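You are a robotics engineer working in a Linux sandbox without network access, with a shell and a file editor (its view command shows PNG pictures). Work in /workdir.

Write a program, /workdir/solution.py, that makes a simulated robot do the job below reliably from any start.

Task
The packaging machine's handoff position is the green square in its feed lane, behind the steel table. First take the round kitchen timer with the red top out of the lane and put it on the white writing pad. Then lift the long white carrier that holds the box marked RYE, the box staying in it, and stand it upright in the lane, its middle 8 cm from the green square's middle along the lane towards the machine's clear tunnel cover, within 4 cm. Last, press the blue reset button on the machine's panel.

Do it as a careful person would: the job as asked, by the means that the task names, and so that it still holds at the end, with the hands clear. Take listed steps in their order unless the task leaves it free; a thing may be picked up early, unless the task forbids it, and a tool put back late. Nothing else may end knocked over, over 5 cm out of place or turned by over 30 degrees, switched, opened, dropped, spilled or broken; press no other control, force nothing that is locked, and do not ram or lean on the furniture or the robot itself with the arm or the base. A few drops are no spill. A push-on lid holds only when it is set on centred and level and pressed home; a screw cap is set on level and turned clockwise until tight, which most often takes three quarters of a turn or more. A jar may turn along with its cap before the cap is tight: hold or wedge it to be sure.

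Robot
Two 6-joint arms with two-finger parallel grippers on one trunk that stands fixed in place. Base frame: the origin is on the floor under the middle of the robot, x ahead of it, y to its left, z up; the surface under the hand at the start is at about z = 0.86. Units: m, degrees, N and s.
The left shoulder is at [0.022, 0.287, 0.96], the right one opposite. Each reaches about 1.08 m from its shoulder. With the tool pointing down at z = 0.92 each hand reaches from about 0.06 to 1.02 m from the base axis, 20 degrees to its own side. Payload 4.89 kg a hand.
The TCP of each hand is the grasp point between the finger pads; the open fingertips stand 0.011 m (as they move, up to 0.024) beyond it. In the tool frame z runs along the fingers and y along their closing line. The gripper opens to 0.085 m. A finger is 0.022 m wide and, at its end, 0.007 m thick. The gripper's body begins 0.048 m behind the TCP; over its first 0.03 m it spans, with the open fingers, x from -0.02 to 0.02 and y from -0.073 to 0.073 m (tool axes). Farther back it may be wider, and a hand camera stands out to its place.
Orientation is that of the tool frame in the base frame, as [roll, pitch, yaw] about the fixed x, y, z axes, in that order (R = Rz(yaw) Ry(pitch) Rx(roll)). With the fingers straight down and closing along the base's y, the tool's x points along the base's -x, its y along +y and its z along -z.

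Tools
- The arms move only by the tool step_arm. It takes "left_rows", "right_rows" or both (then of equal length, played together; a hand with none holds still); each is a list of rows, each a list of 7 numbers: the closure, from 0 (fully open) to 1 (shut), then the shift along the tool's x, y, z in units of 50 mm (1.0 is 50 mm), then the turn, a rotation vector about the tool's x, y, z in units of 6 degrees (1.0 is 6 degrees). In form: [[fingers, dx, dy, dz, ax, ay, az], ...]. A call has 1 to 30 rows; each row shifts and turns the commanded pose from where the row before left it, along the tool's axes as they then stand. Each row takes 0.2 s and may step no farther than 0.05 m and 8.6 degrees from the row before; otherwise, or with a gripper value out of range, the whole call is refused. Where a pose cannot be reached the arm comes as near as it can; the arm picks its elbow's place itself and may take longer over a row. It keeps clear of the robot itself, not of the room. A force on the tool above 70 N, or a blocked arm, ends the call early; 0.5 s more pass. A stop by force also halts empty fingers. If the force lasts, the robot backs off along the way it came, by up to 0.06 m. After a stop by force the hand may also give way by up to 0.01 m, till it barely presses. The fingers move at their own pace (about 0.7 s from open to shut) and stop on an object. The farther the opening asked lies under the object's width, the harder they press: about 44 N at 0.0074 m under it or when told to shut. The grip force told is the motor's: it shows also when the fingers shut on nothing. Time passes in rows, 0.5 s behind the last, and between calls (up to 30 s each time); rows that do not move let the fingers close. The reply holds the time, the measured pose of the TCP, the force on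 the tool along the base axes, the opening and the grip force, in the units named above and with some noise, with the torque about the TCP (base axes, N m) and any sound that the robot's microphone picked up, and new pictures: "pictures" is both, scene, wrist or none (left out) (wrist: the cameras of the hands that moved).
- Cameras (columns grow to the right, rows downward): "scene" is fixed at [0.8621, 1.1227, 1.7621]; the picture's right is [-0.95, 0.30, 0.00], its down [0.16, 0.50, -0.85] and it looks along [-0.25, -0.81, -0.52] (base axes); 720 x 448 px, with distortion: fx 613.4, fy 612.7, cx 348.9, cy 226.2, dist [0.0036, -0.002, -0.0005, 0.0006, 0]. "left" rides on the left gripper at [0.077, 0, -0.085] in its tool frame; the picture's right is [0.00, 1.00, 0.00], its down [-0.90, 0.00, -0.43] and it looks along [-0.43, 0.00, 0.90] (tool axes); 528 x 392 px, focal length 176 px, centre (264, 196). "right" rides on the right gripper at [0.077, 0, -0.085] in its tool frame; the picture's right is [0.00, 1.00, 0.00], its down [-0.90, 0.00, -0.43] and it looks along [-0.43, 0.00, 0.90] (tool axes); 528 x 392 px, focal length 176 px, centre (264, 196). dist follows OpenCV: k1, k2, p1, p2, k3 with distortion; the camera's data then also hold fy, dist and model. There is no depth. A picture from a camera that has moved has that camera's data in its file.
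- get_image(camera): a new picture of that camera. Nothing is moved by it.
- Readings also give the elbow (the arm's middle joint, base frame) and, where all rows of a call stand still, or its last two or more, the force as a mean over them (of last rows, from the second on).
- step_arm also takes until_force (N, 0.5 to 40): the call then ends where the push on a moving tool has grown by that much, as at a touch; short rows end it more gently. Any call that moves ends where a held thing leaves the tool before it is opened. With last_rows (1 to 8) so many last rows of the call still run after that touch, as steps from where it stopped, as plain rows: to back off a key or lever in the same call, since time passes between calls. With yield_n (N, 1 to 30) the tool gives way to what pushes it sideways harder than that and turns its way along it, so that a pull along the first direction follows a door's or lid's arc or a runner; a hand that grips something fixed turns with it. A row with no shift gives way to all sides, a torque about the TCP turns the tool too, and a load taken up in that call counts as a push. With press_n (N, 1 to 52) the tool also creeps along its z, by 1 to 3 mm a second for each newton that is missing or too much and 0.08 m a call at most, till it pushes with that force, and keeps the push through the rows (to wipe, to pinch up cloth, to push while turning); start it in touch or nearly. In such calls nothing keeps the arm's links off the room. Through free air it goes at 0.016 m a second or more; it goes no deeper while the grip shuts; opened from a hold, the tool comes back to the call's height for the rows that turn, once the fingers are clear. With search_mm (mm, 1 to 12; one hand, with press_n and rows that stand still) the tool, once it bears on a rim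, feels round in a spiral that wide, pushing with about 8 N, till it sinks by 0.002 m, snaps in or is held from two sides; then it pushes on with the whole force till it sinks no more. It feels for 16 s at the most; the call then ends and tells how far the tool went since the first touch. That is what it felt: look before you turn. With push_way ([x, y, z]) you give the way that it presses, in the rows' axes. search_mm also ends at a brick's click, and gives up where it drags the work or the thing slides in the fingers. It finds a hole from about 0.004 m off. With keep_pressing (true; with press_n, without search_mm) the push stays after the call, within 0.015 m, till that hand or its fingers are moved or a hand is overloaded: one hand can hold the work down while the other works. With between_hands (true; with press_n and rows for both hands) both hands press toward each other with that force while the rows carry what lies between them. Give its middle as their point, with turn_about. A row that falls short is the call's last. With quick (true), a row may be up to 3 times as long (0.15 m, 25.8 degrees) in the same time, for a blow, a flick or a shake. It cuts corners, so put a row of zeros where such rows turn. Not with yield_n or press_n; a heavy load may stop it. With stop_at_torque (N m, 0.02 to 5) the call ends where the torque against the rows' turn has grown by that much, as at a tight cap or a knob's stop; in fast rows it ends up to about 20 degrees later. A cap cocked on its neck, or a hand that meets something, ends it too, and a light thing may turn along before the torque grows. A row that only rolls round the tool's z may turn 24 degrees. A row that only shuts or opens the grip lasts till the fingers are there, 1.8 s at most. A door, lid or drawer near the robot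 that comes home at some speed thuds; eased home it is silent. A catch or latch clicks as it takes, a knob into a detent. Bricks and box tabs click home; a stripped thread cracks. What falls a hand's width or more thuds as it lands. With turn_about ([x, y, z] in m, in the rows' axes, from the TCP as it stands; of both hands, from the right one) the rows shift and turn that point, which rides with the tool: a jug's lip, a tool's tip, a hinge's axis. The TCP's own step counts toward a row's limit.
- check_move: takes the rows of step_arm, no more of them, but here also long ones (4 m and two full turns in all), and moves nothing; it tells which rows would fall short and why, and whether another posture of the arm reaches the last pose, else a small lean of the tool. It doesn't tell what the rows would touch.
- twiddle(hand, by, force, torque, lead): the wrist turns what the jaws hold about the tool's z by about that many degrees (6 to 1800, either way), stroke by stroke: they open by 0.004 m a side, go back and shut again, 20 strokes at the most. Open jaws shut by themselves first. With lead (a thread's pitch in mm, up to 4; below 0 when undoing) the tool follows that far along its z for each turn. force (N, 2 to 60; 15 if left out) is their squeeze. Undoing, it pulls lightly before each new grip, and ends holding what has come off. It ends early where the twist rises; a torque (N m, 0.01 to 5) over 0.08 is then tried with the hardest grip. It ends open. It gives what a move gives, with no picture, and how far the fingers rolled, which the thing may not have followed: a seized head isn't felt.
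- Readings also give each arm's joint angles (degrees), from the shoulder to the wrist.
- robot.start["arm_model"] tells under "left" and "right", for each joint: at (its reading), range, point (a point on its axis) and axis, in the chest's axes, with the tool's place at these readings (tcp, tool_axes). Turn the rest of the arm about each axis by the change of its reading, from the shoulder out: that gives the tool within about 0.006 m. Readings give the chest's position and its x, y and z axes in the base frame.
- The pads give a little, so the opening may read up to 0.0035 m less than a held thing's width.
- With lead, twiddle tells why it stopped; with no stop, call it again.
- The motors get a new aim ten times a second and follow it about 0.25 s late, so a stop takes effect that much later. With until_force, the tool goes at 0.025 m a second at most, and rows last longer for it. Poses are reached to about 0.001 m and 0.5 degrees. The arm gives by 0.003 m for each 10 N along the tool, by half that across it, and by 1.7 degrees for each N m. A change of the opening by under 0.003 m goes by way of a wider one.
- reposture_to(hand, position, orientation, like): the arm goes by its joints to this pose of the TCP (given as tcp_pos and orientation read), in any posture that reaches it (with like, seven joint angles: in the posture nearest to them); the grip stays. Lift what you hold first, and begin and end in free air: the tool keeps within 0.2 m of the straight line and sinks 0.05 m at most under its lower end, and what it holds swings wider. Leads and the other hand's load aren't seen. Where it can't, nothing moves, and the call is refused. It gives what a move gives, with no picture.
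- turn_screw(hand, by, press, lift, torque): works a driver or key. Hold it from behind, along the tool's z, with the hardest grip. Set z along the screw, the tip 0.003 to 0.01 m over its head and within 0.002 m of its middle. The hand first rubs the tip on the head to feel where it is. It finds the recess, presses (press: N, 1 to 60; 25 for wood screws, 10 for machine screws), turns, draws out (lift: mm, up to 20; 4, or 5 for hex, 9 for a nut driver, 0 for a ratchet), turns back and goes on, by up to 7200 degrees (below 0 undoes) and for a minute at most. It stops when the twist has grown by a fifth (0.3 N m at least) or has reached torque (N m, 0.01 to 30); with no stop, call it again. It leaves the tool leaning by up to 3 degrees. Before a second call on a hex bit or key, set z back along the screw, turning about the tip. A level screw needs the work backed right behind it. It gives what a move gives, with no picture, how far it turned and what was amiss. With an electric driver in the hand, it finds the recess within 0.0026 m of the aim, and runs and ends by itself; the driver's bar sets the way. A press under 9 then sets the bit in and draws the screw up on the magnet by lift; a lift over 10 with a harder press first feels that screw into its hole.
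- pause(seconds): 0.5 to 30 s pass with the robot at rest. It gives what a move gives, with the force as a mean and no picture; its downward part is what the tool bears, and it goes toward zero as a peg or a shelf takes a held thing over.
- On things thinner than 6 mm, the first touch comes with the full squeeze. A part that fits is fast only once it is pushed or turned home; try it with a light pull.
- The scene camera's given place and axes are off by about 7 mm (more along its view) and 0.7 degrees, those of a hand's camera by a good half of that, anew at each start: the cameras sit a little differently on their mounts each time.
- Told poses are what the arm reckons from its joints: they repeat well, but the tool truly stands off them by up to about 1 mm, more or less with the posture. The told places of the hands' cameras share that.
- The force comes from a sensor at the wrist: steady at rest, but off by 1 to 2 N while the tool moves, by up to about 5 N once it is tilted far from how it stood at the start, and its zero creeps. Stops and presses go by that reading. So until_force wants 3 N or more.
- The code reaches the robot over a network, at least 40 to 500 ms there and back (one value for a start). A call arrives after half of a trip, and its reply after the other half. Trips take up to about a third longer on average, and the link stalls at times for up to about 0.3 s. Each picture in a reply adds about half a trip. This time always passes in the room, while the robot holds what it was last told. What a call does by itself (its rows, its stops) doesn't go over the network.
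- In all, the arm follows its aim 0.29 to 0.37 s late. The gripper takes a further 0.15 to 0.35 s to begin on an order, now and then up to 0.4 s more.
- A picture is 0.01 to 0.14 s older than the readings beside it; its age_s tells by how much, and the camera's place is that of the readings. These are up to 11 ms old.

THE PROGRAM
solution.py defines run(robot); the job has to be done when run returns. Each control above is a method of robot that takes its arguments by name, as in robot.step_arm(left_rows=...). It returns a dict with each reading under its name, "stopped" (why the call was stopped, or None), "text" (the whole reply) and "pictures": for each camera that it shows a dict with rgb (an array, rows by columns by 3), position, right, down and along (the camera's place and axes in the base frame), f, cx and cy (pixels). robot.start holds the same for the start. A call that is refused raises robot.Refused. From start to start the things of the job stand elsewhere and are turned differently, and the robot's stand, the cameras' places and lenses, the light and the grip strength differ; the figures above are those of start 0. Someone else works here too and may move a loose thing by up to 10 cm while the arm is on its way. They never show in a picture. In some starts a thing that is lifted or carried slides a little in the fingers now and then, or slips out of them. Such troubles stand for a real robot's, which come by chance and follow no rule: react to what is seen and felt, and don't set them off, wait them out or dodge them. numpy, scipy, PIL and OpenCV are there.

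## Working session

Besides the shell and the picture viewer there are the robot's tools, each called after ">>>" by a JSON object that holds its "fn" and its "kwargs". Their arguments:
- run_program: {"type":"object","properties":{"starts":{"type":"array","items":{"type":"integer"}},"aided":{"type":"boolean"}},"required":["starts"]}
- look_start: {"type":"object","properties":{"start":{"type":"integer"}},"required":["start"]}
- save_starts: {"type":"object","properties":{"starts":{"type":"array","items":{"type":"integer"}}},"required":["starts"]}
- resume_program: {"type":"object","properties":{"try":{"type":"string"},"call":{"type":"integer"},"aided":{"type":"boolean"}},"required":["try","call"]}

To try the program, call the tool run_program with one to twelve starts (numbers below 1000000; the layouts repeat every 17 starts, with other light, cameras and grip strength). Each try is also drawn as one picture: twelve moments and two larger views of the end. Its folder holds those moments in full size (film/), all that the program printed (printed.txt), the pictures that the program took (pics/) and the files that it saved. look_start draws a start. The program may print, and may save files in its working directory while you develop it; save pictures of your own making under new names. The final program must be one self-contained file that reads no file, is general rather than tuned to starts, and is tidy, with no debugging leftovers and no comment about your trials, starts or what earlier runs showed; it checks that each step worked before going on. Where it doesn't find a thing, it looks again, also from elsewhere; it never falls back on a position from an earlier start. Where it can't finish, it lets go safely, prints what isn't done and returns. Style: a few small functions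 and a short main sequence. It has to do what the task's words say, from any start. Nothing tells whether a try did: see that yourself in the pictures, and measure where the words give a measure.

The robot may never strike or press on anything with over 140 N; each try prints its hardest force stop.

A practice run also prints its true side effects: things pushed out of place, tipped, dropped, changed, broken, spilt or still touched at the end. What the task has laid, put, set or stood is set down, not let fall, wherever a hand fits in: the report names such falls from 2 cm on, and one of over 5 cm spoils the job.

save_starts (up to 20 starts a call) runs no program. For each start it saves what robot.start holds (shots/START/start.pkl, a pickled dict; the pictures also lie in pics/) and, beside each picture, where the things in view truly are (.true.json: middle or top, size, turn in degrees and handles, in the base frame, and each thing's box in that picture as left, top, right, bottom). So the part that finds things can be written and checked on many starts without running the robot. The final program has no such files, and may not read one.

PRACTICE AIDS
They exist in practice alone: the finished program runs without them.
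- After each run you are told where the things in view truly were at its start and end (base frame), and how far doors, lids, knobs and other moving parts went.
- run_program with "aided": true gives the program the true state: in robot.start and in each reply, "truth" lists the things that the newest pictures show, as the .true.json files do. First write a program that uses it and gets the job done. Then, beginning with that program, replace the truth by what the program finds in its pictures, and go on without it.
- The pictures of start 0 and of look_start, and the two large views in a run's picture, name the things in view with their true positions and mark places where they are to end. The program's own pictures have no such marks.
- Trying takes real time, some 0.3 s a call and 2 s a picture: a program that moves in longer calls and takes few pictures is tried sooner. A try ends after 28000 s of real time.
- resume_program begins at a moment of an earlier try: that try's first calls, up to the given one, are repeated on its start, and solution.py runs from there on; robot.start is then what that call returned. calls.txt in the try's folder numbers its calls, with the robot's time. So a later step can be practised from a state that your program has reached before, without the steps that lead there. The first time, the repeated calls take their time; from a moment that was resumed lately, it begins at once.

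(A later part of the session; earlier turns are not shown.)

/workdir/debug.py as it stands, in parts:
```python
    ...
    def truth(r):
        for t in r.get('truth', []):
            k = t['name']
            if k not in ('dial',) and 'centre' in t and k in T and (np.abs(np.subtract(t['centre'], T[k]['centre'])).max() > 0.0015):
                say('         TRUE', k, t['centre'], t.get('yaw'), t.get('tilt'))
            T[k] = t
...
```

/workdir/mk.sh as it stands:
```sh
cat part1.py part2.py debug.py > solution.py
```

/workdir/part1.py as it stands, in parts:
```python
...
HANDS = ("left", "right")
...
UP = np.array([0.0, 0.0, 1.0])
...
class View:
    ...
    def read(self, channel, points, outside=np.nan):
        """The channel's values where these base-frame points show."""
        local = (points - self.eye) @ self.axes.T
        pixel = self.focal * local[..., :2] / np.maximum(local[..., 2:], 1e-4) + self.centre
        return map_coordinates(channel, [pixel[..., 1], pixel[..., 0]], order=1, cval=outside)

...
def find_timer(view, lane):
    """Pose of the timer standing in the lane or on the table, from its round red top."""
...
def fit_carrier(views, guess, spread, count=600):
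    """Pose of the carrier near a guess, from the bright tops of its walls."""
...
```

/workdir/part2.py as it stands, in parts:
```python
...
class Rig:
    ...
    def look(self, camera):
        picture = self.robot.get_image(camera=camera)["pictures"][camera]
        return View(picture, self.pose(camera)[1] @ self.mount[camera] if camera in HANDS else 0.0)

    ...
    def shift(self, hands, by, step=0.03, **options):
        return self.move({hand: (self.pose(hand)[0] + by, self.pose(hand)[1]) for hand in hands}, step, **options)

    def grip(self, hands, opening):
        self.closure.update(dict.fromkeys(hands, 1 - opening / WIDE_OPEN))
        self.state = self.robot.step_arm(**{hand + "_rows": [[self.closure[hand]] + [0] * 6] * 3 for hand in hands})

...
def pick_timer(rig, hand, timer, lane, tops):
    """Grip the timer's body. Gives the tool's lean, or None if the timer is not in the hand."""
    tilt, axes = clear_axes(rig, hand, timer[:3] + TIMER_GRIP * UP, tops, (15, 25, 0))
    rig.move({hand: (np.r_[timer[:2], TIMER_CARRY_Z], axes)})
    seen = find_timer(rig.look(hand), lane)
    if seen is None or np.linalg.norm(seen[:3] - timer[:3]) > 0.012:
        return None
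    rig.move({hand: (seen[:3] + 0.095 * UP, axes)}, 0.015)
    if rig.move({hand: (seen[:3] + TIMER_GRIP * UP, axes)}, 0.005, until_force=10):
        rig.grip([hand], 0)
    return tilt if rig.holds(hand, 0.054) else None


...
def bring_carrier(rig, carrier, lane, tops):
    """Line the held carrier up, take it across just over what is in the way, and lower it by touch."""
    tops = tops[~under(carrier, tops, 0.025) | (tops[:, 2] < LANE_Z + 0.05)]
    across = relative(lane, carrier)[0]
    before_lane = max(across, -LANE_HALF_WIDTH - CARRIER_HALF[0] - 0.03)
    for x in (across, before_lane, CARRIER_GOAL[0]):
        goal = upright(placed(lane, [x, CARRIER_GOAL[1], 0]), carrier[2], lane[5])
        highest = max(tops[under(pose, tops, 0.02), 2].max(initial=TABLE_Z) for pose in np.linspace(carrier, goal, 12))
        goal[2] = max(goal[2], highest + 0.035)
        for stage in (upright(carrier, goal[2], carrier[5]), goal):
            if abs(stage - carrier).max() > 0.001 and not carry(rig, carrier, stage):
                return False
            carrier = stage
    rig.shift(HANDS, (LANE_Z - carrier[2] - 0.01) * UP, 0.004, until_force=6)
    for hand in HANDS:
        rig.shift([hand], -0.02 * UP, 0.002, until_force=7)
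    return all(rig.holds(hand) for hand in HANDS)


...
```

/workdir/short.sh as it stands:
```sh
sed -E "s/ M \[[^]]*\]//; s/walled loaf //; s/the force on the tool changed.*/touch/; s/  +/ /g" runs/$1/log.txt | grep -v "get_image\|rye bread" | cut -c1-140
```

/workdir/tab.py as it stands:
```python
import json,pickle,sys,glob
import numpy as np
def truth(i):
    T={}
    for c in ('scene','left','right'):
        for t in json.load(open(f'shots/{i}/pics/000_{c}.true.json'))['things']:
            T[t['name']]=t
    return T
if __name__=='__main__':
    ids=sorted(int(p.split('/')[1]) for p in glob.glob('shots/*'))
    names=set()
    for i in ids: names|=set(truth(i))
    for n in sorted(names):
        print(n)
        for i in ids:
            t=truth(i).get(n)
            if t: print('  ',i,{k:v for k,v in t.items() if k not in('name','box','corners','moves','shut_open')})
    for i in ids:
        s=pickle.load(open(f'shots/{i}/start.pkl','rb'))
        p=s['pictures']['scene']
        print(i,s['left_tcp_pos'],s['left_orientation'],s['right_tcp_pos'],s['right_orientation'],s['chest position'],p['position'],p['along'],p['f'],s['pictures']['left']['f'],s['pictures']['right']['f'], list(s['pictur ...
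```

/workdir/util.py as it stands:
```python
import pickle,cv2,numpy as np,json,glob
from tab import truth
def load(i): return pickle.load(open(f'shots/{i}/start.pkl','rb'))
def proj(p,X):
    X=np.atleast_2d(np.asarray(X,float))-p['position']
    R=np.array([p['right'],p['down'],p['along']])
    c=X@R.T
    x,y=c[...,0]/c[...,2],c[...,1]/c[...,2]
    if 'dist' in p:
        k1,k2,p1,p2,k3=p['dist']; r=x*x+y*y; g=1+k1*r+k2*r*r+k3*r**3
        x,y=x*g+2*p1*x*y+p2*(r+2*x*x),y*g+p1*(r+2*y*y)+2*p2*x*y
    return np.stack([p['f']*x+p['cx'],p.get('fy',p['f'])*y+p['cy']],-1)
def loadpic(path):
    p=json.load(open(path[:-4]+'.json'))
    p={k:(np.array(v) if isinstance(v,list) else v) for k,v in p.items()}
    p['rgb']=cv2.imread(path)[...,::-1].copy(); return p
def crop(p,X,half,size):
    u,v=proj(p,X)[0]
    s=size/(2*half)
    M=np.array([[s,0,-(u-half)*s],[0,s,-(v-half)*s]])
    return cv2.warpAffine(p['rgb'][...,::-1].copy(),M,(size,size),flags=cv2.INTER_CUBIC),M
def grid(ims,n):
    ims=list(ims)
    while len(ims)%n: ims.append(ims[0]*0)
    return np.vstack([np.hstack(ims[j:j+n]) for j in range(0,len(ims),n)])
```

```bash
cd /workdir && python3 - <<'E'
s=open('part2.py').read()
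s=s.replace("""0.005, until_force=10):
        rig.grip([hand], 0)
""","""0.005, until_force=10):
        find_timer(rig.look(hand), lane)
        rig.grip([hand], 0)
""")
s=s.replace("""until_force=10):
        rig.grip(HANDS, 0)
""","""until_force=10):
        fit_carrier([rig.look(hand) for hand in HANDS], carrier, [0.02, 0.02, 0, 0, 0, 5])
        rig.grip(HANDS, 0)
""")
s=s.replace("rig.shift([hand], -0.02 * UP, 0.002, until_force=7)","rig.shift([hand], -0.06 * UP, 0.003, until_force=7)")
open('part2.py','w').write(s)
E
sh mk.sh
cat > ev.py <<'E'
import sys,re,glob
for d in sorted(glob.glob('runs/%s_start*'%sys.argv[1]), key=lambda d:int(d.split('start')[1])):
    try: L=open(d+'/log.txt').read().split('\n')
    except Exception as e: print(d,e); continue
    ev=[]; n=0
    for l in L:
        m=re.match(r'(\d+) ',l)
        if m: n=int(m[1])
        if '!' in l and 'changed by as much' not in l and 'heard: click' not in l: ev.append('%d:%s'%(n,l.strip()[2:70]))
        if ' None {' in l: ev.append('%d:%s'%(n,l.strip()[:60]))
        if 'check' in l: ev.append('%d:short'%n)
    print(d.split('/')[1], n, '|'.join(ev), open(d+'/printed.txt').read().strip()[:200])
E
```

```text
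(no output)
```

>>> {"fn": "run_program", "kwargs": {"starts": [1,4,5,6,7,9,10,11,13,14,15,16], "aided": true}}

```text
start 1: the program ran to its end; ended at 126 s after 71 calls; force stops 0; side effects: none; picture: runs/009_start1/film.png
truly, at the start (base frame, m): kitchen timer middle [0.915, -0.294, 0.917], turned -124.0 degrees; writing pad middle [0.303, 0.149, 0.864], turned 149.0 degrees; walled loaf carrier middle [0.545, -0.117, 0.929], turned 0.0 degrees; packaging machine handoff position top [0.88, -0.27, 0.9], turned -90.0 degrees; packaging machine reset button middle [1.054, -0.03, 1.04], slid to -0.0 (shut 0.0, open 0.004); small rye bread box middle [0.55, -0.115, 0.92], turned -90.0 degrees
truly, at the end (base frame, m): kitchen timer middle [0.305, 0.15, 0.885], turned -97.0 degrees; writing pad middle [0.303, 0.149, 0.864], turned 149.0 degrees; walled loaf carrier middle [0.877, -0.193, 0.969], turned 0.0 degrees; packaging machine handoff position top [0.88, -0.27, 0.9], turned -90.0 degrees; packaging machine reset button middle [1.054, -0.03, 1.04], slid to -0.0 (shut 0.0, open 0.004); bread block middle [0.6, -0.6, 0.919]; tunnel guard lid middle [0.753, 0.55, 1.039], turned to -0.0 degrees (shut 0.0, open 195.0)
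truly, parts that move: packaging machine reset button slides from 0 (shut) to 4 (open) mm: -0 at the start, -0 to 3.5 on the way, -0 at the end; tunnel guard lid turns from 0 (shut) to 195 (open) degrees: -0 at the start, -0 to -0 on the way, -0 at the end; tool drawer slides from 0 (shut) to 360 (open) mm: 0 at the start, 0 to 0 on the way, 0 at the end; dial turns from 0 (shut) to 355 (open) degrees: 0 at the start, 0 to 0.1 on the way, 0.1 at the end; packaging machine emergency stop slides from 0 (shut) to 8 (open) mm: 0 at the start, 0 to 0 on the way, 0 at the end; feed pusher slides from 0 (shut) to 1280 (open) mm: 0 at the start, 0 to 0 on the way, 0 at the end; packaging machine start button slides from 0 (shut) to 4 (open) mm: -0 at the start, -0 to -0 on the way, -0 at the end; packaging machine stop button slides from 0 (shut) to 4 (open) mm: -0 at the start, -0 to -0 on the way, -0 at the end

start 4: the program ran to its end; ended at 104 s after 92 calls; force stops 0; side effects: none; picture: runs/009_start4/film.png
truly, at the start (base frame, m): kitchen timer middle [0.885, -0.289, 0.917], turned -48.0 degrees; writing pad middle [0.421, 0.165, 0.864], turned 31.0 degrees; walled loaf carrier middle [0.545, -0.272, 0.929], turned 0.0 degrees; packaging machine handoff position top [0.88, -0.27, 0.9], turned -90.0 degrees; packaging machine reset button middle [1.054, -0.03, 1.04], slid to -0.0 (shut 0.0, open 0.004); small rye bread box middle [0.55, -0.27, 0.92], turned -90.0 degrees; small white bread box middle [0.62, 0.09, 0.915], turned -92.0 degrees; bread block middle [0.6, -0.6, 0.919]
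truly, at the end (base frame, m): kitchen timer middle [0.93, -0.352, 0.917], turned -54.0 degrees; writing pad middle [0.421, 0.165, 0.864], turned 31.0 degrees; walled loaf carrier middle [0.545, -0.272, 0.929], turned 0.0 degrees; packaging machine handoff position top [0.88, -0.27, 0.9], turned -90.0 degrees; packaging machine reset button middle [1.054, -0.03, 1.04], slid to -0.0 (shut 0.0, open 0.004); bread block middle [0.6, -0.6, 0.919]; tunnel guard lid middle [0.753, 0.55, 1.039], turned to -0.0 degrees (shut 0.0, open 195.0); small rye bread box middle [0.55, -0.27, 0.92], turned -90.0 degrees
truly, parts that move: packaging machine reset button slides from 0 (shut) to 4 (open) mm: -0 at the start, -0 to -0 on the way, -0 at the end; tunnel guard lid turns from 0 (shut) to 195 (open) degrees: -0 at the start, -0 to -0 on the way, -0 at the end; dial turns from 0 (shut) to 355 (open) degrees: 0 at the start, 0 to 0 on the way, 0 at the end; packaging machine emergency stop slides from 0 (shut) to 8 (open) mm: 0 at the start, 0 to 0 on the way, 0 at the end; feed pusher slides from 0 (shut) to 1280 (open) mm: 0 at the start, 0 to 0 on the way, -0 at the end; packaging machine start button slides from 0 (shut) to 4 (open) mm: -0 at the start, -0 to -0 on the way, -0 at the end; packaging machine stop button slides from 0 (shut) to 4 (open) mm: -0 at the start, -0 to -0 on the way, -0 at the end; counter clear button slides from 0 (shut) to 4 (open) mm: -0 at the start, -0 to -0 on the way, -0 at the end
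Stopped: the timer did not get onto the pad. Not done: timer onto the pad, carrier into the lane, reset button.

start 5: the program ran to its end; ended at 117 s after 70 calls; force stops 0; side effects: none; picture: runs/009_start5/film.png
truly, at the start (base frame, m): kitchen timer middle [0.917, -0.248, 0.917], turned -19.0 degrees; writing pad middle [0.445, 0.08, 0.864], turned 8.0 degrees; walled loaf carrier middle [0.545, -0.243, 0.929], turned 0.0 degrees; packaging machine handoff position top [0.88, -0.22, 0.9], turned -90.0 degrees; packaging machine reset button middle [1.054, 0.02, 1.04], slid to -0.0 (shut 0.0, open 0.004); small white bread box middle [0.62, 0.119, 0.915], turned -92.0 degrees; small rye bread box middle [0.55, -0.241, 0.92], turned -90.0 degrees
truly, at the end (base frame, m): kitchen timer middle [0.447, 0.079, 0.885], turned -1.0 degrees; writing pad middle [0.445, 0.08, 0.864], turned 8.0 degrees; walled loaf carrier middle [0.879, -0.143, 0.969], turned 0.0 degrees; packaging machine handoff position top [0.88, -0.22, 0.9], turned -90.0 degrees; packaging machine reset button middle [1.054, 0.02, 1.04], slid to -0.0 (shut 0.0, open 0.004); bread block middle [0.6, -0.55, 0.919]; tunnel guard lid middle [0.753, 0.6, 1.039], turned to -0.0 degrees (shut 0.0, open 195.0)
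truly, parts that move: packaging machine reset button slides from 0 (shut) to 4 (open) mm: -0 at the start, -0 to 3.5 on the way, -0 at the end; tunnel guard lid turns from 0 (shut) to 195 (open) degrees: -0 at the start, -0 to -0 on the way, -0 at the end; dial turns from 0 (shut) to 355 (open) degrees: 0 at the start, 0 to 0 on the way, 0 at the end; packaging machine emergency stop slides from 0 (shut) to 8 (open) mm: 0 at the start, 0 to 0 on the way, 0 at the end; feed pusher slides from 0 (shut) to 1280 (open) mm: 0 at the start, 0 to 0 on the way, 0 at the end; packaging machine start button slides from 0 (shut) to 4 (open) mm: -0 at the start, -0 to -0 on the way, -0 at the end; packaging machine stop button slides from 0 (shut) to 4 (open) mm: -0 at the start, -0 to -0 on the way, -0 at the end; counter clear button slides from 0 (shut) to 4 (open) mm: -0 at the start, -0 to -0 on the way, -0 at the end

start 6: the program ran to its end; ended at 138 s after 85 calls; force stops 0; side effects: none; picture: runs/009_start6/film.png
truly, at the start (base frame, m): kitchen timer middle [0.873, -0.218, 0.917], turned 16.0 degrees; writing pad middle [0.454, 0.077, 0.864], turned 8.0 degrees; walled loaf carrier middle [0.545, -0.256, 0.929], turned 0.0 degrees; packaging machine handoff position top [0.88, -0.27, 0.9], turned -90.0 degrees; packaging machine reset button middle [1.054, -0.03, 1.04], slid to -0.0 (shut 0.0, open 0.004); small rye bread box middle [0.55, -0.254, 0.92], turned -90.0 degrees; small white bread box middle [0.62, 0.106, 0.915], turned -92.0 degrees
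truly, at the end (base frame, m): kitchen timer middle [0.455, 0.075, 0.885], turned 28.0 degrees; writing pad middle [0.454, 0.077, 0.864], turned 8.0 degrees; walled loaf carrier middle [0.88, -0.19, 0.969], turned 0.0 degrees; packaging machine reset button middle [1.054, -0.03, 1.04], slid to -0.0 (shut 0.0, open 0.004); bread block middle [0.6, -0.6, 0.919]; tunnel guard lid middle [0.753, 0.55, 1.039], turned to -0.0 degrees (shut 0.0, open 195.0)
truly, parts that move: packaging machine reset button slides from 0 (shut) to 4 (open) mm: -0 at the start, -0 to 3.6 on the way, -0 at the end; tunnel guard lid turns from 0 (shut) to 195 (open) degrees: -0 at the start, -0 to -0 on the way, -0 at the end; tool drawer slides from 0 (shut) to 360 (open) mm: 0 at the start, 0 to 0 on the way, 0 at the end; dial turns from 0 (shut) to 355 (open) degrees: 0 at the start, 0 to 0.9 on the way, 0.7 at the end; packaging machine emergency stop slides from 0 (shut) to 8 (open) mm: 0 at the start, 0 to 0 on the way, 0 at the end; packaging machine start button slides from 0 (shut) to 4 (open) mm: -0 at the start, -0 to -0 on the way, -0 at the end; feed pusher slides from 0 (shut) to 1280 (open) mm: 0 at the start, 0 to 0 on the way, 0 at the end; packaging machine stop button slides from 0 (shut) to 4 (open) mm: -0 at the start, -0 to -0 on the way, -0 at the end

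start 7: the program ran to its end; ended at 145 s after 71 calls; force stops 0; side effects: none; picture: runs/009_start7/film.png
truly, at the start (base frame, m): kitchen timer middle [0.847, -0.27, 0.917], turned -120.0 degrees; writing pad middle [0.356, 0.125, 0.864], turned -98.0 degrees; walled loaf carrier middle [0.545, -0.183, 0.929], turned 0.0 degrees; packaging machine handoff position top [0.88, -0.22, 0.9], turned -90.0 degrees; packaging machine reset button middle [1.054, 0.02, 1.04], slid to -0.0 (shut 0.0, open 0.004); small rye bread box middle [0.55, -0.182, 0.92], turned -90.0 degrees; bread block middle [0.6, -0.55, 0.919]; small white bread box middle [0.62, 0.178, 0.915], turned -92.0 degrees; dial middle [0.847, -0.27, 0.948], turned to 0.0 degrees (shut 0.0, open 355.0)
truly, at the end (base frame, m): kitchen timer middle [0.357, 0.127, 0.885], turned -95.0 degrees; writing pad middle [0.356, 0.125, 0.864], turned -98.0 degrees; walled loaf carrier middle [0.878, -0.137, 0.969], turned -1.0 degrees; packaging machine reset button middle [1.054, 0.02, 1.04], slid to -0.0 (shut 0.0, open 0.004); bread block middle [0.6, -0.55, 0.919]; tunnel guard lid middle [0.753, 0.6, 1.039], turned to -0.0 degrees (shut 0.0, open 195.0)
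truly, parts that move: packaging machine reset button slides from 0 (shut) to 4 (open) mm: -0 at the start, -0 to 3.6 on the way, -0 at the end; dial turns from 0 (shut) to 355 (open) degrees: 0 at the start, 0 to 0.2 on the way, 0.2 at the end; tunnel guard lid turns from 0 (shut) to 195 (open) degrees: -0 at the start, -0 to -0 on the way, -0 at the end; tool drawer slides from 0 (shut) to 360 (open) mm: 0 at the start, 0 to 0 on the way, 0 at the end; packaging machine emergency stop slides from 0 (shut) to 8 (open) mm: 0 at the start, 0 to 0 on the way, 0 at the end; feed pusher slides from 0 (shut) to 1280 (open) mm: 0 at the start, 0 to 0 on the way, 0 at the end; packaging machine start button slides from 0 (shut) to 4 (open) mm: -0 at the start, -0 to -0 on the way, -0 at the end; packaging machine stop button slides from 0 (shut) to 4 (open) mm: -0 at the start, -0 to -0 on the way, -0 at the end

start 9: the program ran to its end; ended at 124 s after 71 calls; force stops 0; side effects: none; picture: runs/009_start9/film.png
truly, at the start (base frame, m): kitchen timer middle [0.898, -0.376, 0.917], turned -61.0 degrees; writing pad middle [0.33, 0.114, 0.864], turned -164.0 degrees; walled loaf carrier middle [0.456, -0.251, 0.929], turned 0.0 degrees; packaging machine handoff position top [0.88, -0.32, 0.9], turned -90.0 degrees; packaging machine reset button middle [1.054, -0.08, 1.04], slid to -0.0 (shut 0.0, open 0.004); small white bread box middle [0.531, 0.11, 0.915], turned -92.0 degrees; small rye bread box middle [0.461, -0.25, 0.92], turned -90.0 degrees
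truly, at the end (base frame, m): kitchen timer middle [0.33, 0.114, 0.885], turned -33.0 degrees; writing pad middle [0.33, 0.114, 0.864], turned -164.0 degrees; walled loaf carrier middle [0.877, -0.242, 0.969], turned 0.0 degrees; packaging machine handoff position top [0.88, -0.32, 0.9], turned -90.0 degrees; packaging machine reset button middle [1.054, -0.08, 1.04], slid to -0.0 (shut 0.0, open 0.004); bread block middle [0.6, -0.65, 0.919]; tunnel guard lid middle [0.753, 0.5, 1.039], turned to -0.0 degrees (shut 0.0, open 195.0)
truly, parts that move: packaging machine reset button slides from 0 (shut) to 4 (open) mm: -0 at the start, -0 to 3.5 on the way, -0 at the end; tunnel guard lid turns from 0 (shut) to 195 (open) degrees: -0 at the start, -0 to -0 on the way, -0 at the end; dial turns from 0 (shut) to 355 (open) degrees: 0 at the start, 0 to 0.1 on the way, -0 at the end; packaging machine emergency stop slides from 0 (shut) to 8 (open) mm: 0 at the start, 0 to 0 on the way, 0 at the end; feed pusher slides from 0 (shut) to 1280 (open) mm: 0 at the start, 0 to 0 on the way, 0 at the end; packaging machine start button slides from 0 (shut) to 4 (open) mm: -0 at the start, -0 to -0 on the way, -0 at the end; packaging machine stop button slides from 0 (shut) to 4 (open) mm: -0 at the start, -0 to -0 on the way, -0 at the end; counter clear button slides from 0 (shut) to 4 (open) mm: -0 at the start, -0 to -0 on the way, -0 at the end

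start 10: the program ran to its end; ended at 122 s after 82 calls; force stops 0; side effects: none; picture: runs/009_start10/film.png
truly, at the start (base frame, m): kitchen timer middle [0.913, -0.193, 0.917], turned 76.0 degrees; writing pad middle [0.302, -0.094, 0.864], turned 137.0 degrees; walled loaf carrier middle [0.545, -0.253, 0.929], turned 0.0 degrees; packaging machine handoff position top [0.88, -0.27, 0.9], turned -90.0 degrees; packaging machine reset button middle [1.054, -0.03, 1.04], slid to -0.0 (shut 0.0, open 0.004); small white bread box middle [0.62, 0.109, 0.915], turned -92.0 degrees; small rye bread box middle [0.55, -0.251, 0.92], turned -90.0 degrees
truly, at the end (base frame, m): kitchen timer middle [0.301, -0.092, 0.885], turned 92.0 degrees; writing pad middle [0.302, -0.094, 0.864], turned 137.0 degrees; walled loaf carrier middle [0.88, -0.19, 0.969], turned -1.0 degrees; packaging machine reset button middle [1.054, -0.03, 1.04], slid to -0.0 (shut 0.0, open 0.004); bread block middle [0.6, -0.6, 0.919]; tunnel guard lid middle [0.753, 0.55, 1.039], turned to -0.0 degrees (shut 0.0, open 195.0)
truly, parts that move: packaging machine reset button slides from 0 (shut) to 4 (open) mm: -0 at the start, -0 to 3.2 on the way, -0 at the end; tunnel guard lid turns from 0 (shut) to 195 (open) degrees: -0 at the start, -0 to -0 on the way, -0 at the end; tool drawer slides from 0 (shut) to 360 (open) mm: 0 at the start, 0 to 0 on the way, 0 at the end; dial turns from 0 (shut) to 355 (open) degrees: 0 at the start, 0 to 0.4 on the way, 0.2 at the end; feed pusher slides from 0 (shut) to 1280 (open) mm: 0 at the start, 0 to 0 on the way, 0 at the end; packaging machine emergency stop slides from 0 (shut) to 8 (open) mm: 0 at the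 start, 0 to 0 on the way, 0 at the end; packaging machine start button slides from 0 (shut) to 4 (open) mm: -0 at the start, -0 to -0 on the way, -0 at the end; packaging machine stop button slides from 0 (shut) to 4 (open) mm: -0 at the start, -0 to -0 on the way, -0 at the end

start 11: the program ran to its end; ended at 116 s after 71 calls; force stops 0; side effects: none; picture: runs/009_start11/film.png
truly, at the start (base frame, m): kitchen timer middle [0.904, -0.392, 0.917], turned 17.0 degrees; writing pad middle [0.341, 0.008, 0.864], turned -11.0 degrees; walled loaf carrier middle [0.545, -0.289, 0.929], turned 0.0 degrees; packaging machine handoff position top [0.88, -0.32, 0.9], turned -90.0 degrees; packaging machine reset button middle [1.054, -0.08, 1.04], slid to -0.0 (shut 0.0, open 0.004); small rye bread box middle [0.55, -0.287, 0.92], turned -90.0 degrees; bread block middle [0.6, -0.65, 0.919]; small white bread box middle [0.62, 0.073, 0.915], turned -92.0 degrees; dial middle [0.904, -0.392, 0.948], turned to 0.0 degrees (shut 0.0, open 355.0)
truly, at the end (base frame, m): kitchen timer middle [0.34, 0.01, 0.885], turned 84.0 degrees; writing pad middle [0.341, 0.008, 0.864], turned -11.0 degrees; walled loaf carrier middle [0.878, -0.24, 0.969], turned -1.0 degrees; packaging machine reset button middle [1.054, -0.08, 1.04], slid to -0.0 (shut 0.0, open 0.004); bread block middle [0.6, -0.65, 0.919]; tunnel guard lid middle [0.753, 0.5, 1.039], turned to -0.0 degrees (shut 0.0, open 195.0)
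truly, parts that move: packaging machine reset button slides from 0 (shut) to 4 (open) mm: -0 at the start, -0 to 3.4 on the way, -0 at the end; dial turns from 0 (shut) to 355 (open) degrees: 0 at the start, 0 to 2.5 on the way, 1 at the end; tunnel guard lid turns from 0 (shut) to 195 (open) degrees: -0 at the start, -0 to -0 on the way, -0 at the end; tool drawer slides from 0 (shut) to 360 (open) mm: 0 at the start, 0 to 0 on the way, 0 at the end; packaging machine emergency stop slides from 0 (shut) to 8 (open) mm: 0 at the start, 0 to 0 on the way, 0 at the end; feed pusher slides from 0 (shut) to 1280 (open) mm: 0 at the start, 0 to 0 on the way, 0 at the end; packaging machine start button slides from 0 (shut) to 4 (open) mm: -0 at the start, -0 to -0 on the way, -0 at the end; packaging machine stop button slides from 0 (shut) to 4 (open) mm: -0 at the start, -0 to -0 on the way, -0 at the end

start 13: the program ran to its end; ended at 116 s after 71 calls; force stops 0; side effects: none; picture: runs/009_start13/film.png
truly, at the start (base frame, m): kitchen timer middle [0.912, -0.311, 0.917], turned 22.0 degrees; writing pad middle [0.322, 0.043, 0.864], turned 40.0 degrees; walled loaf carrier middle [0.545, -0.145, 0.929], turned 0.0 degrees; packaging machine handoff position top [0.88, -0.27, 0.9], turned -90.0 degrees; packaging machine reset button middle [1.054, -0.03, 1.04], slid to -0.0 (shut 0.0, open 0.004); small rye bread box middle [0.55, -0.144, 0.92], turned -90.0 degrees; bread block middle [0.6, -0.6, 0.919]; small white bread box middle [0.62, 0.216, 0.915], turned -92.0 degrees
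truly, at the end (base frame, m): kitchen timer middle [0.322, 0.043, 0.885], turned 47.0 degrees; writing pad middle [0.322, 0.043, 0.864], turned 40.0 degrees; walled loaf carrier middle [0.878, -0.194, 0.969], turned 0.0 degrees; packaging machine reset button middle [1.054, -0.03, 1.04], slid to -0.0 (shut 0.0, open 0.004); bread block middle [0.6, -0.6, 0.919]; tunnel guard lid middle [0.753, 0.55, 1.039], turned to -0.0 degrees (shut 0.0, open 195.0)
truly, parts that move: packaging machine reset button slides from 0 (shut) to 4 (open) mm: -0 at the start, -0 to 3.4 on the way, -0 at the end; tunnel guard lid turns from 0 (shut) to 195 (open) degrees: -0 at the start, -0 to -0 on the way, -0 at the end; tool drawer slides from 0 (shut) to 360 (open) mm: 0 at the start, 0 to 0 on the way, 0 at the end; dial turns from 0 (shut) to 355 (open) degrees: 0 at the start, 0 to 0.1 on the way, 0.1 at the end; packaging machine emergency stop slides from 0 (shut) to 8 (open) mm: 0 at the start, 0 to 0 on the way, 0 at the end; feed pusher slides from 0 (shut) to 1280 (open) mm: 0 at the start, 0 to 0 on the way, 0 at the end; packaging machine start button slides from 0 (shut) to 4 (open) mm: -0 at the start, -0 to -0 on the way, -0 at the end; packaging machine stop button slides from 0 (shut) to 4 (open) mm: -0 at the start, -0 to -0 on the way, -0 at the end

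start 14: the program ran to its end; ended at 122 s after 74 calls; force stops 0; side effects: none; picture: runs/009_start14/film.png
truly, at the start (base frame, m): kitchen timer middle [0.917, -0.27, 0.917], turned -71.0 degrees; writing pad middle [0.318, 0.069, 0.864], turned -114.0 degrees; walled loaf carrier middle [0.545, -0.152, 0.929], turned 0.0 degrees; packaging machine handoff position top [0.88, -0.27, 0.9], turned -90.0 degrees; packaging machine reset button middle [1.054, -0.03, 1.04], slid to -0.0 (shut 0.0, open 0.004); small rye bread box middle [0.55, -0.15, 0.92], turned -90.0 degrees; small white bread box middle [0.62, 0.21, 0.915], turned -92.0 degrees
truly, at the end (base frame, m): kitchen timer middle [0.32, 0.069, 0.885], turned -47.0 degrees; writing pad middle [0.318, 0.069, 0.864], turned -114.0 degrees; walled loaf carrier middle [0.879, -0.193, 0.969], turned 0.0 degrees; packaging machine reset button middle [1.054, -0.03, 1.04], slid to -0.0 (shut 0.0, open 0.004); bread block middle [0.6, -0.6, 0.919]; tunnel guard lid middle [0.753, 0.55, 1.039], turned to -0.0 degrees (shut 0.0, open 195.0)
truly, parts that move: packaging machine reset button slides from 0 (shut) to 4 (open) mm: -0 at the start, -0 to 3.4 on the way, -0 at the end; tunnel guard lid turns from 0 (shut) to 195 (open) degrees: -0 at the start, -0 to -0 on the way, -0 at the end; tool drawer slides from 0 (shut) to 360 (open) mm: 0 at the start, 0 to 0 on the way, 0 at the end; dial turns from 0 (shut) to 355 (open) degrees: 0 at the start, 0 to 0 on the way, 0 at the end; packaging machine emergency stop slides from 0 (shut) to 8 (open) mm: 0 at the start, 0 to 0 on the way, 0 at the end; feed pusher slides from 0 (shut) to 1280 (open) mm: 0 at the start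, 0 to 0 on the way, 0 at the end; packaging machine start button slides from 0 (shut) to 4 (open) mm: -0 at the start, -0 to -0 on the way, -0 at the end; packaging machine stop button slides from 0 (shut) to 4 (open) mm: -0 at the start, -0 to -0 on the way, -0 at the end

start 15: the program ran to its end; ended at 118 s after 71 calls; force stops 0; side effects: none; picture: runs/009_start15/film.png
truly, at the start (base frame, m): kitchen timer middle [0.83, -0.201, 0.917], turned 153.0 degrees; writing pad middle [0.334, 0.164, 0.864], turned -5.0 degrees; walled loaf carrier middle [0.51, -0.202, 0.929], turned 0.0 degrees; packaging machine handoff position top [0.88, -0.27, 0.9], turned -90.0 degrees; packaging machine reset button middle [1.054, -0.03, 1.04], slid to -0.0 (shut 0.0, open 0.004); small rye bread box middle [0.515, -0.2, 0.92], turned -90.0 degrees; small white bread box middle [0.585, 0.16, 0.915], turned -92.0 degrees; dial middle [0.83, -0.201, 0.948], turned to 0.0 degrees (shut 0.0, open 355.0); bread block middle [0.6, -0.6, 0.919]
truly, at the end (base frame, m): kitchen timer middle [0.336, 0.167, 0.885], turned 178.0 degrees; writing pad middle [0.334, 0.164, 0.864], turned -5.0 degrees; walled loaf carrier middle [0.88, -0.188, 0.969], turned -1.0 degrees; packaging machine reset button middle [1.054, -0.03, 1.04], slid to -0.0 (shut 0.0, open 0.004); bread block middle [0.6, -0.6, 0.919]; tunnel guard lid middle [0.753, 0.55, 1.039], turned to -0.0 degrees (shut 0.0, open 195.0)
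truly, parts that move: packaging machine reset button slides from 0 (shut) to 4 (open) mm: -0 at the start, -0 to 3.3 on the way, -0 at the end; dial turns from 0 (shut) to 355 (open) degrees: 0 at the start, 0 to 0.1 on the way, 0.1 at the end; tunnel guard lid turns from 0 (shut) to 195 (open) degrees: -0 at the start, -0 to -0 on the way, -0 at the end; packaging machine emergency stop slides from 0 (shut) to 8 (open) mm: 0 at the start, 0 to 0 on the way, 0 at the end; feed pusher slides from 0 (shut) to 1280 (open) mm: 0 at the start, 0 to 0 on the way, 0 at the end; packaging machine start button slides from 0 (shut) to 4 (open) mm: -0 at the start, -0 to -0 on the way, -0 at the end; packaging machine stop button slides from 0 (shut) to 4 (open) mm: -0 at the start, -0 to -0 on the way, -0 at the end; counter clear button slides from 0 (shut) to 4 (open) mm: -0 at the start, -0 to -0 on the way, -0 at the end

start 16: the program ran to its end; ended at 131 s after 71 calls; force stops 0; side effects: none; picture: runs/009_start16/film.png
truly, at the start (base frame, m): kitchen timer middle [0.903, -0.188, 0.917], turned -9.0 degrees; writing pad middle [0.39, 0.214, 0.864], turned 3.0 degrees; walled loaf carrier middle [0.491, -0.151, 0.929], turned 0.0 degrees; packaging machine handoff position top [0.88, -0.22, 0.9], turned -90.0 degrees; packaging machine reset button middle [1.054, 0.02, 1.04], slid to -0.0 (shut 0.0, open 0.004); small white bread box middle [0.566, 0.21, 0.915], turned -92.0 degrees; small rye bread box middle [0.496, -0.15, 0.92], turned -90.0 degrees
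truly, at the end (base frame, m): kitchen timer middle [0.389, 0.215, 0.885], turned 14.0 degrees; writing pad middle [0.39, 0.214, 0.864], turned 3.0 degrees; walled loaf carrier middle [0.878, -0.14, 0.969], turned 0.0 degrees; packaging machine reset button middle [1.054, 0.02, 1.04], slid to -0.0 (shut 0.0, open 0.004); bread block middle [0.6, -0.55, 0.919]
truly, parts that move: packaging machine reset button slides from 0 (shut) to 4 (open) mm: -0 at the start, -0 to 3.4 on the way, -0 at the end; tunnel guard lid turns from 0 (shut) to 195 (open) degrees: -0 at the start, -0 to -0 on the way, -0 at the end; dial turns from 0 (shut) to 355 (open) degrees: 0 at the start, 0 to 0 on the way, 0 at the end; packaging machine emergency stop slides from 0 (shut) to 8 (open) mm: 0 at the start, 0 to 0 on the way, 0 at the end; feed pusher slides from 0 (shut) to 1280 (open) mm: 0 at the start, 0 to 0 on the way, 0 at the end; packaging machine start button slides from 0 (shut) to 4 (open) mm: -0 at the start, -0 to -0 on the way, -0 at the end; packaging machine stop button slides from 0 (shut) to 4 (open) mm: -0 at the start, -0 to -0 on the way, -0 at the end; counter clear button slides from 0 (shut) to 4 (open) mm: -0 at the start, -0 to -0 on the way, -0 at the end
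```

```bash
cd /workdir && python3 ev.py 009; sh short.sh 009_start4 | sed -n 14,42p
```

```text
009_start1 71 45:fit_carrier None {'carrier': 0.171} 
009_start4 92 21:find_timer None {} Stopped: the timer did not get onto the pad. Not done: timer onto the pad, carrier into the lane, reset button.
009_start5 70 45:fit_carrier None {'carrier': 0.162} 
009_start6 85 23:stopped in row 5 (right hand): the held thing left the tool; the com|59:fit_carrier None {'carrier': 0.187} 
009_start7 71 45:fit_carrier None {'carrier': 0.188} 
009_start9 71 2:find_pad None {'pad': []}|45:fit_carrier None {'carrier': 0.165} 
009_start10 82 56:fit_carrier None {'carrier': 0.14} 
009_start11 71 21:find_timer None {}|45:fit_carrier None {'carrier': 0.182} 
009_start13 71 45:fit_carrier None {'carrier': 0.166} 
009_start14 74 5:fit_carrier None {'carrier': 0.132}|8:fit_carrier None {'carrier': 0.12}|48:fit_carrier None {'carrier': 0.168} 
009_start15 71 45:fit_carrier None {'carrier': 0.159} 
009_start16 71 45:fit_carrier None {'carrier': 0.172} 
 clear_axes {'room': [0.02, 15.0]} 
17 18.9 r [0.8848, -0.2877, 1.0358] [-180 15 -180] F [-0.1, -0.6, -0.4] w 0.0852 0.0
 find_timer [ 0.883 -0.2895 0.9 0. 0. 0. ] {'timer': [0.06, 0.063]} ERR [-2. -0.5]
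19 20.4 r [0.8829, -0.2888, 0.9939] [ 180 15 -180] F [-0.3, 0.0, -0.8] w 0.0852 0.0
20 24.1 r [0.8827, -0.2886, 0.9212] [180 15 180] F [-0.3, -0.4, 0.0] w 0.0852 0.1
 TRUE kitchen timer [0.93, -0.352, 0.917] -54.0 0
 find_timer None {} 
22 26.6 r [0.8827, -0.2888, 0.9259] [180 15 180] F [-2.7, -0.7, 8.6] w 0.0 28.1
23 29.1 r [0.8831, -0.289, 0.9254] [180 15 180] F [-0.3, -0.4, -0.6] w 0.0852 0.1
24 31.2 r [0.8831, -0.2893, 1.0754] [180 15 180] F [-0.3, -0.4, -1.2] w 0.0852 0.0
25 32.6 r [0.8203, -0.289, 1.16] [ 180 8 -180] F [0.1, -0.1, -1.4] w 0.0852 0.1
 find_timer [ 0.928 -0.3495 0.9 0. 0. 0. ] {'timer': [0.06, 0.063]} ERR [-2. 2.5]
 clear_axes {'room': [0.002, 15.0]} 
30 34.8 r [0.9282, -0.3497, 1.035] [180 15 158] F [-0.3, 0.1, 0.1] w 0.0852 0.0
 find_timer [ 0.928 -0.351 0.9 0. 0. 0. ] {'timer': [0.062, 0.062]} ERR [-2. 1.]
32 36.3 r [0.9284, -0.351, 0.9947] [180 15 158] F [-0.6, -0.3, 0.3] w 0.0852 0.1
33 39.5 r [0.9282, -0.3499, 0.9444] [-179 16 158] F [-1.5, 3.5, -0.9] w 0.0848 0.1
 ! stopped in row 13 (right hand): touch
34 40.8 r [0.9274, -0.3503, 0.9455] [-180 15 158] F [-0.3, 1.2, -0.1] w 0.0852 0.1
35 42.7 r [0.9279, -0.3524, 1.0796] [-180 15 158] F [-0.4, -0.2, -0.1] w 0.0852 0.1
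36 44.2 r [0.8202, -0.3496, 1.16] [-180 8 -180] F [-0.2, 0.0, -0.6] w 0.0852 0.1
 find_timer [ 0.9295 -0.3495 0.9 0. 0. 0. ] {'timer': [0.062, 0.062]} ERR [-0.5 2.5]
 clear_axes {'room': [0.003, 15.0]} 
41 46.4 r [0.9292, -0.3497, 1.0343] [-180 15 178] F [0.1, -0.2, -0.3] w 0.0852 0.0
 find_timer [ 0.928 -0.3525 0.9 0. 0. 0. ] {'timer': [0.06, 0.063]} ERR [-2. -0.5]
43 47.9 r [0.9279, -0.3525, 0.995] [-180 15 178] F [0.0, 0.3, -0.3] w 0.0852 0.0
44 50.7 r [0.928, -0.3525, 0.9553] [-180 15 178] F [-0.5, 1.3, 0.9] w 0.0852 0.4
 ! stopped in row 11 (right hand): touch
45 52.0 r [0.9281, -0.3526, 0.9557] [-180 15 178] F [-0.2, 1.8, 0.6] w 0.0852 0.1
```

```bash
cd /workdir && sh short.sh 009_start6 | sed -n 14,32p; echo;  sh short.sh 009_start10 | sed -n 14,32p; for s in 1 5 6 7 9 10 11 13 14 15 16; do grep fit_carrier runs/009_start$s/log.txt | sed -n 4p | sed -E 's/.*\{/{/' ; grep find_timer runs/009_start$s/log.txt | sed -n 3p | sed -E 's/.*\{/{/'; done | paste - -
```

```text
 clear_axes {'room': [0.02, 15.0]} 
17 19.5 r [0.8728, -0.2207, 1.0337] [-180 15 -178] F [0.6, -0.5, -0.2] w 0.0853 0.1
 find_timer [ 0.871 -0.2175 0.9 0. 0. 0. ] {'timer': [0.06, 0.063]} ERR [-2. 0.5]
19 21.1 r [0.8705, -0.2176, 0.9964] [-180 15 -178] F [0.4, -1.0, -0.1] w 0.0853 0.1
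20 25.1 r [0.8705, -0.2176, 0.9198] [ 180 15 -178] F [0.5, -0.3, 0.1] w 0.0853 0.0
 find_timer [ 0.859 -0.214 0.9 0. 0. 0. ] {'timer': [0.057, 0.06]} ERR [-14. 4.]
22 27.9 r [0.8707, -0.2176, 0.9205] [ 180 15 -178] F [1.3, -0.4, 2.7] w 0.0634 32.2
23 30.1 r [0.871, -0.2177, 1.0344] [ 180 14 -178] F [1.0, -0.6, -0.4] w 0.0 26.3
 ! stopped in row 5 (right hand): the held thing left the tool; the commanded pose is now the measured one
24 32.5 r [0.8711, -0.2177, 1.0343] [ 180 14 -178] F [0.9, -1.0, -0.1] w 0.0853 0.0
25 33.7 r [0.8708, -0.2179, 1.0795] [ 180 14 -178] F [1.0, -0.7, -1.2] w 0.0853 0.1
26 35.0 r [0.82, -0.2175, 1.1597] [-180 8 -180] F [0.8, -0.6, -0.8] w 0.0853 0.1
 find_timer [ 0.8733 -0.2183 0.9 0. 0. 0. ] {'timer': [0.06, 0.062]} ERR [-0.7 -1.3]
 clear_axes {'room': [0.02, 15.0]} 
31 37.5 r [0.8728, -0.2187, 1.0354] [ 180 15 -178] F [0.5, 0.4, 0.1] w 0.0853 0.1
 find_timer [ 0.874 -0.2175 0.9 0. 0. 0. ] {'timer': [0.06, 0.063]} ERR [-0. -0.5]
33 39.1 r [0.8736, -0.2174, 0.9948] [-180 15 -177] F [0.5, -0.7, -0.4] w 0.0853 0.1
34 42.9 r [0.8757, -0.2173, 0.9207] [-180 15 -178] F [0.7, 0.1, 0.2] w 0.0853 0.0
 find_timer [ 0.861 -0.2146 0.9 0. 0. 0. ] {'timer': [0.056, 0.058]} ERR [-13. 2.4]

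 clear_axes {'room': [0.02, 15.0]} 
17 16.2 r [0.9162, -0.1931, 1.0351] [ 180 15 -177] F [0.3, -0.4, 0.9] w 0.085 0.1
 find_timer [ 0.913 -0.1905 0.9 0. 0. 0. ] {'timer': [0.06, 0.063]} ERR [-0. 2.5]
19 17.7 r [0.9135, -0.1908, 0.9956] [ 180 15 -177] F [0.3, -0.1, 0.7] w 0.085 0.1
 TRUE kitchen timer [0.911, -0.148, 0.917] 79.0 0
20 19.8 r [0.9138, -0.1903, 0.9748] [ 180 15 -178] F [0.4, -0.8, 3.0] w 0.0854 0.8
 ! stopped in row 8 (right hand): touch
 TRUE kitchen timer [0.91, -0.13, 0.917] 80.0 0
21 21.1 r [0.9137, -0.19, 0.9748] [ 180 15 -177] F [1.2, -0.6, 3.2] w 0.0854 0.4
22 22.8 r [0.9134, -0.1898, 1.0788] [ 180 15 -177] F [0.3, -0.2, 0.0] w 0.085 0.0
23 24.4 r [0.8199, -0.1903, 1.1604] [180 8 180] F [0.3, -0.1, 0.0] w 0.085 0.0
 find_timer [ 0.9115 -0.1305 0.9 0. 0. 0. ] {'timer': [0.06, 0.066]} ERR [ 1.5 -0.5]
 clear_axes {'room': [0.02, 15.0]} 
28 26.6 r [0.9115, -0.1311, 1.0353] [-180 15 -175] F [0.7, -0.1, 0.5] w 0.085 0.2
 find_timer [ 0.91 -0.1275 0.9 0. 0. 0. ] {'timer': [0.06, 0.063]} ERR [-0. 2.5]
30 28.1 r [0.9106, -0.1273, 0.9943] [-180 15 -175] F [0.6, -0.3, 0.4] w 0.085 0.0
31 31.8 r [0.9099, -0.128, 0.9217] [-180 15 -175] F [0.5, -0.4, 0.4] w 0.085 0.0
 find_timer [ 0.898 -0.1275 0.9 0. 0. 0. ] {'timer': [0.051, 0.054]} ERR [-12. 2.5]
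33 34.5 r [0.9098, -0.1283, 0.9222] [-180 15 -175] F [1.0, -0.5, 3.2] w 0.0624 26.1
{'carrier': 0.171} 	{'timer': [0.057, 0.072]} ERR [-3.5  0. ]
{'carrier': 0.162} 	{'timer': [0.053, 0.059]} ERR [-14.3   4.4]
{'carrier': 0.187} 	{'timer': [0.057, 0.06]} ERR [-14.   4.]
{'carrier': 0.188} 	{'timer': [0.054, 0.081]} ERR [-0.7  1.6]
{'carrier': 0.165} 	{'timer': [0.057, 0.057]} ERR [-9.  1.]
{'carrier': 0.14} 	{'timer': [0.06, 0.066]} ERR [ 1.5 -0.5]
{'carrier': 0.182} 	{} 
{'carrier': 0.166} 	{'timer': [0.055, 0.061]} ERR [-9.8  3.6]
{'carrier': 0.402} ERR [0.5 0.7]	{'timer': [0.057, 0.057]} ERR [-10.   0.]
{'carrier': 0.159} 	{'timer': [0.063, 0.087]} ERR [-1. -0.]
{'carrier': 0.172} 	{'timer': [0.066, 0.08]} ERR [ 2.5 -2.7]
```

```bash
cd /workdir && ls runs/009_start4/pics | grep png | tr '\n' ' '; cat sheet.py; python3 - <<'E'
import json,glob
for f in glob.glob('shots/2/**/*true.json',recursive=True)[:3]:
    for t in json.load(open(f)):
        if t['name'] in('dial','kitchen timer','feed pusher'): print(t)
E
```

```text
000_left.png 000_right.png 000_scene.png 002_scene.png 004_right.png 005_scene.png 007_right.png 008_scene.png 010_right.png 014_right.png 015_right.png 019_right.png 023_right.png 029_right.png 030_right.png 035_right.png 042_right.png 043_right.png 048_right.png 055_right.png 056_right.png 061_right.png 068_right.png 069_right.png 074_right.png 081_right.png 082_right.png 087_right.png 094_right.png 095_right.png 100_right.png import sys
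from util import *
# sheet.py dir ncols scale names...
d=sys.argv[1]; n=int(sys.argv[2]); s=float(sys.argv[3])
ims=[]
for nm in sys.argv[4:]:
    for f in sorted(glob.glob(f'{d}/pics/{nm}.png')):
        m=cv2.imread(f); m=cv2.resize(m,None,fx=s,fy=s,interpolation=cv2.INTER_CUBIC if s>1 else cv2.INTER_AREA)
        cv2.putText(m,f.split('/')[-3][-9:]+' '+f.split('/')[-1][:-4],(3,14),0,0.45,(0,255,255),1); ims.append(m)
H=max(m.shape[0] for m in ims); W=max(m.shape[1] for m in ims)
ims=[cv2.copyMakeBorder(m,0,H-m.shape[0],0,W-m.shape[1],0) for m in ims]
cv2.imwrite('v/a.png',grid(ims,n))Traceback (most recent call last):
  File "<stdin>", line 4, in <module>
TypeError: string indices must be integers, not 'str'
```

```bash
cd /workdir && python3 - <<'E'
from util import *
T=truth(2)
for k in T:
    if k in('dial','kitchen timer','feed pusher'): print(T[k])
E
python3 sheet.py runs/009_start4 2 1.4 023_right 029_right 035_right 048_right
```

```text
{'name': 'kitchen timer', 'centre': [0.911, -0.39, 0.917], 'size': [0.062, 0.062, 0.034], 'yaw': -118.0, 'tilt': 0, 'foot_top_z': [0.9, 0.934], 'box': [275, 274, 297, 291]}
{'name': 'feed pusher', 'centre': [0.913, -0.479, 0.949], 'moves': 'slides', 'axis': [0.0, 1.0, 0.0], 'now': 0.0, 'shut_open': [0.0, 1.28], 'box': [241, 257, 261, 321]}
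{'name': 'dial', 'centre': [0.911, -0.39, 0.948], 'moves': 'turns', 'axis': [0.0, 0.0, -1.0], 'pivot': [0.911, -0.39, 0.939], 'now': 0.0, 'shut_open': [0.0, 355.0], 'box': [275, 284, 299, 306]}
```

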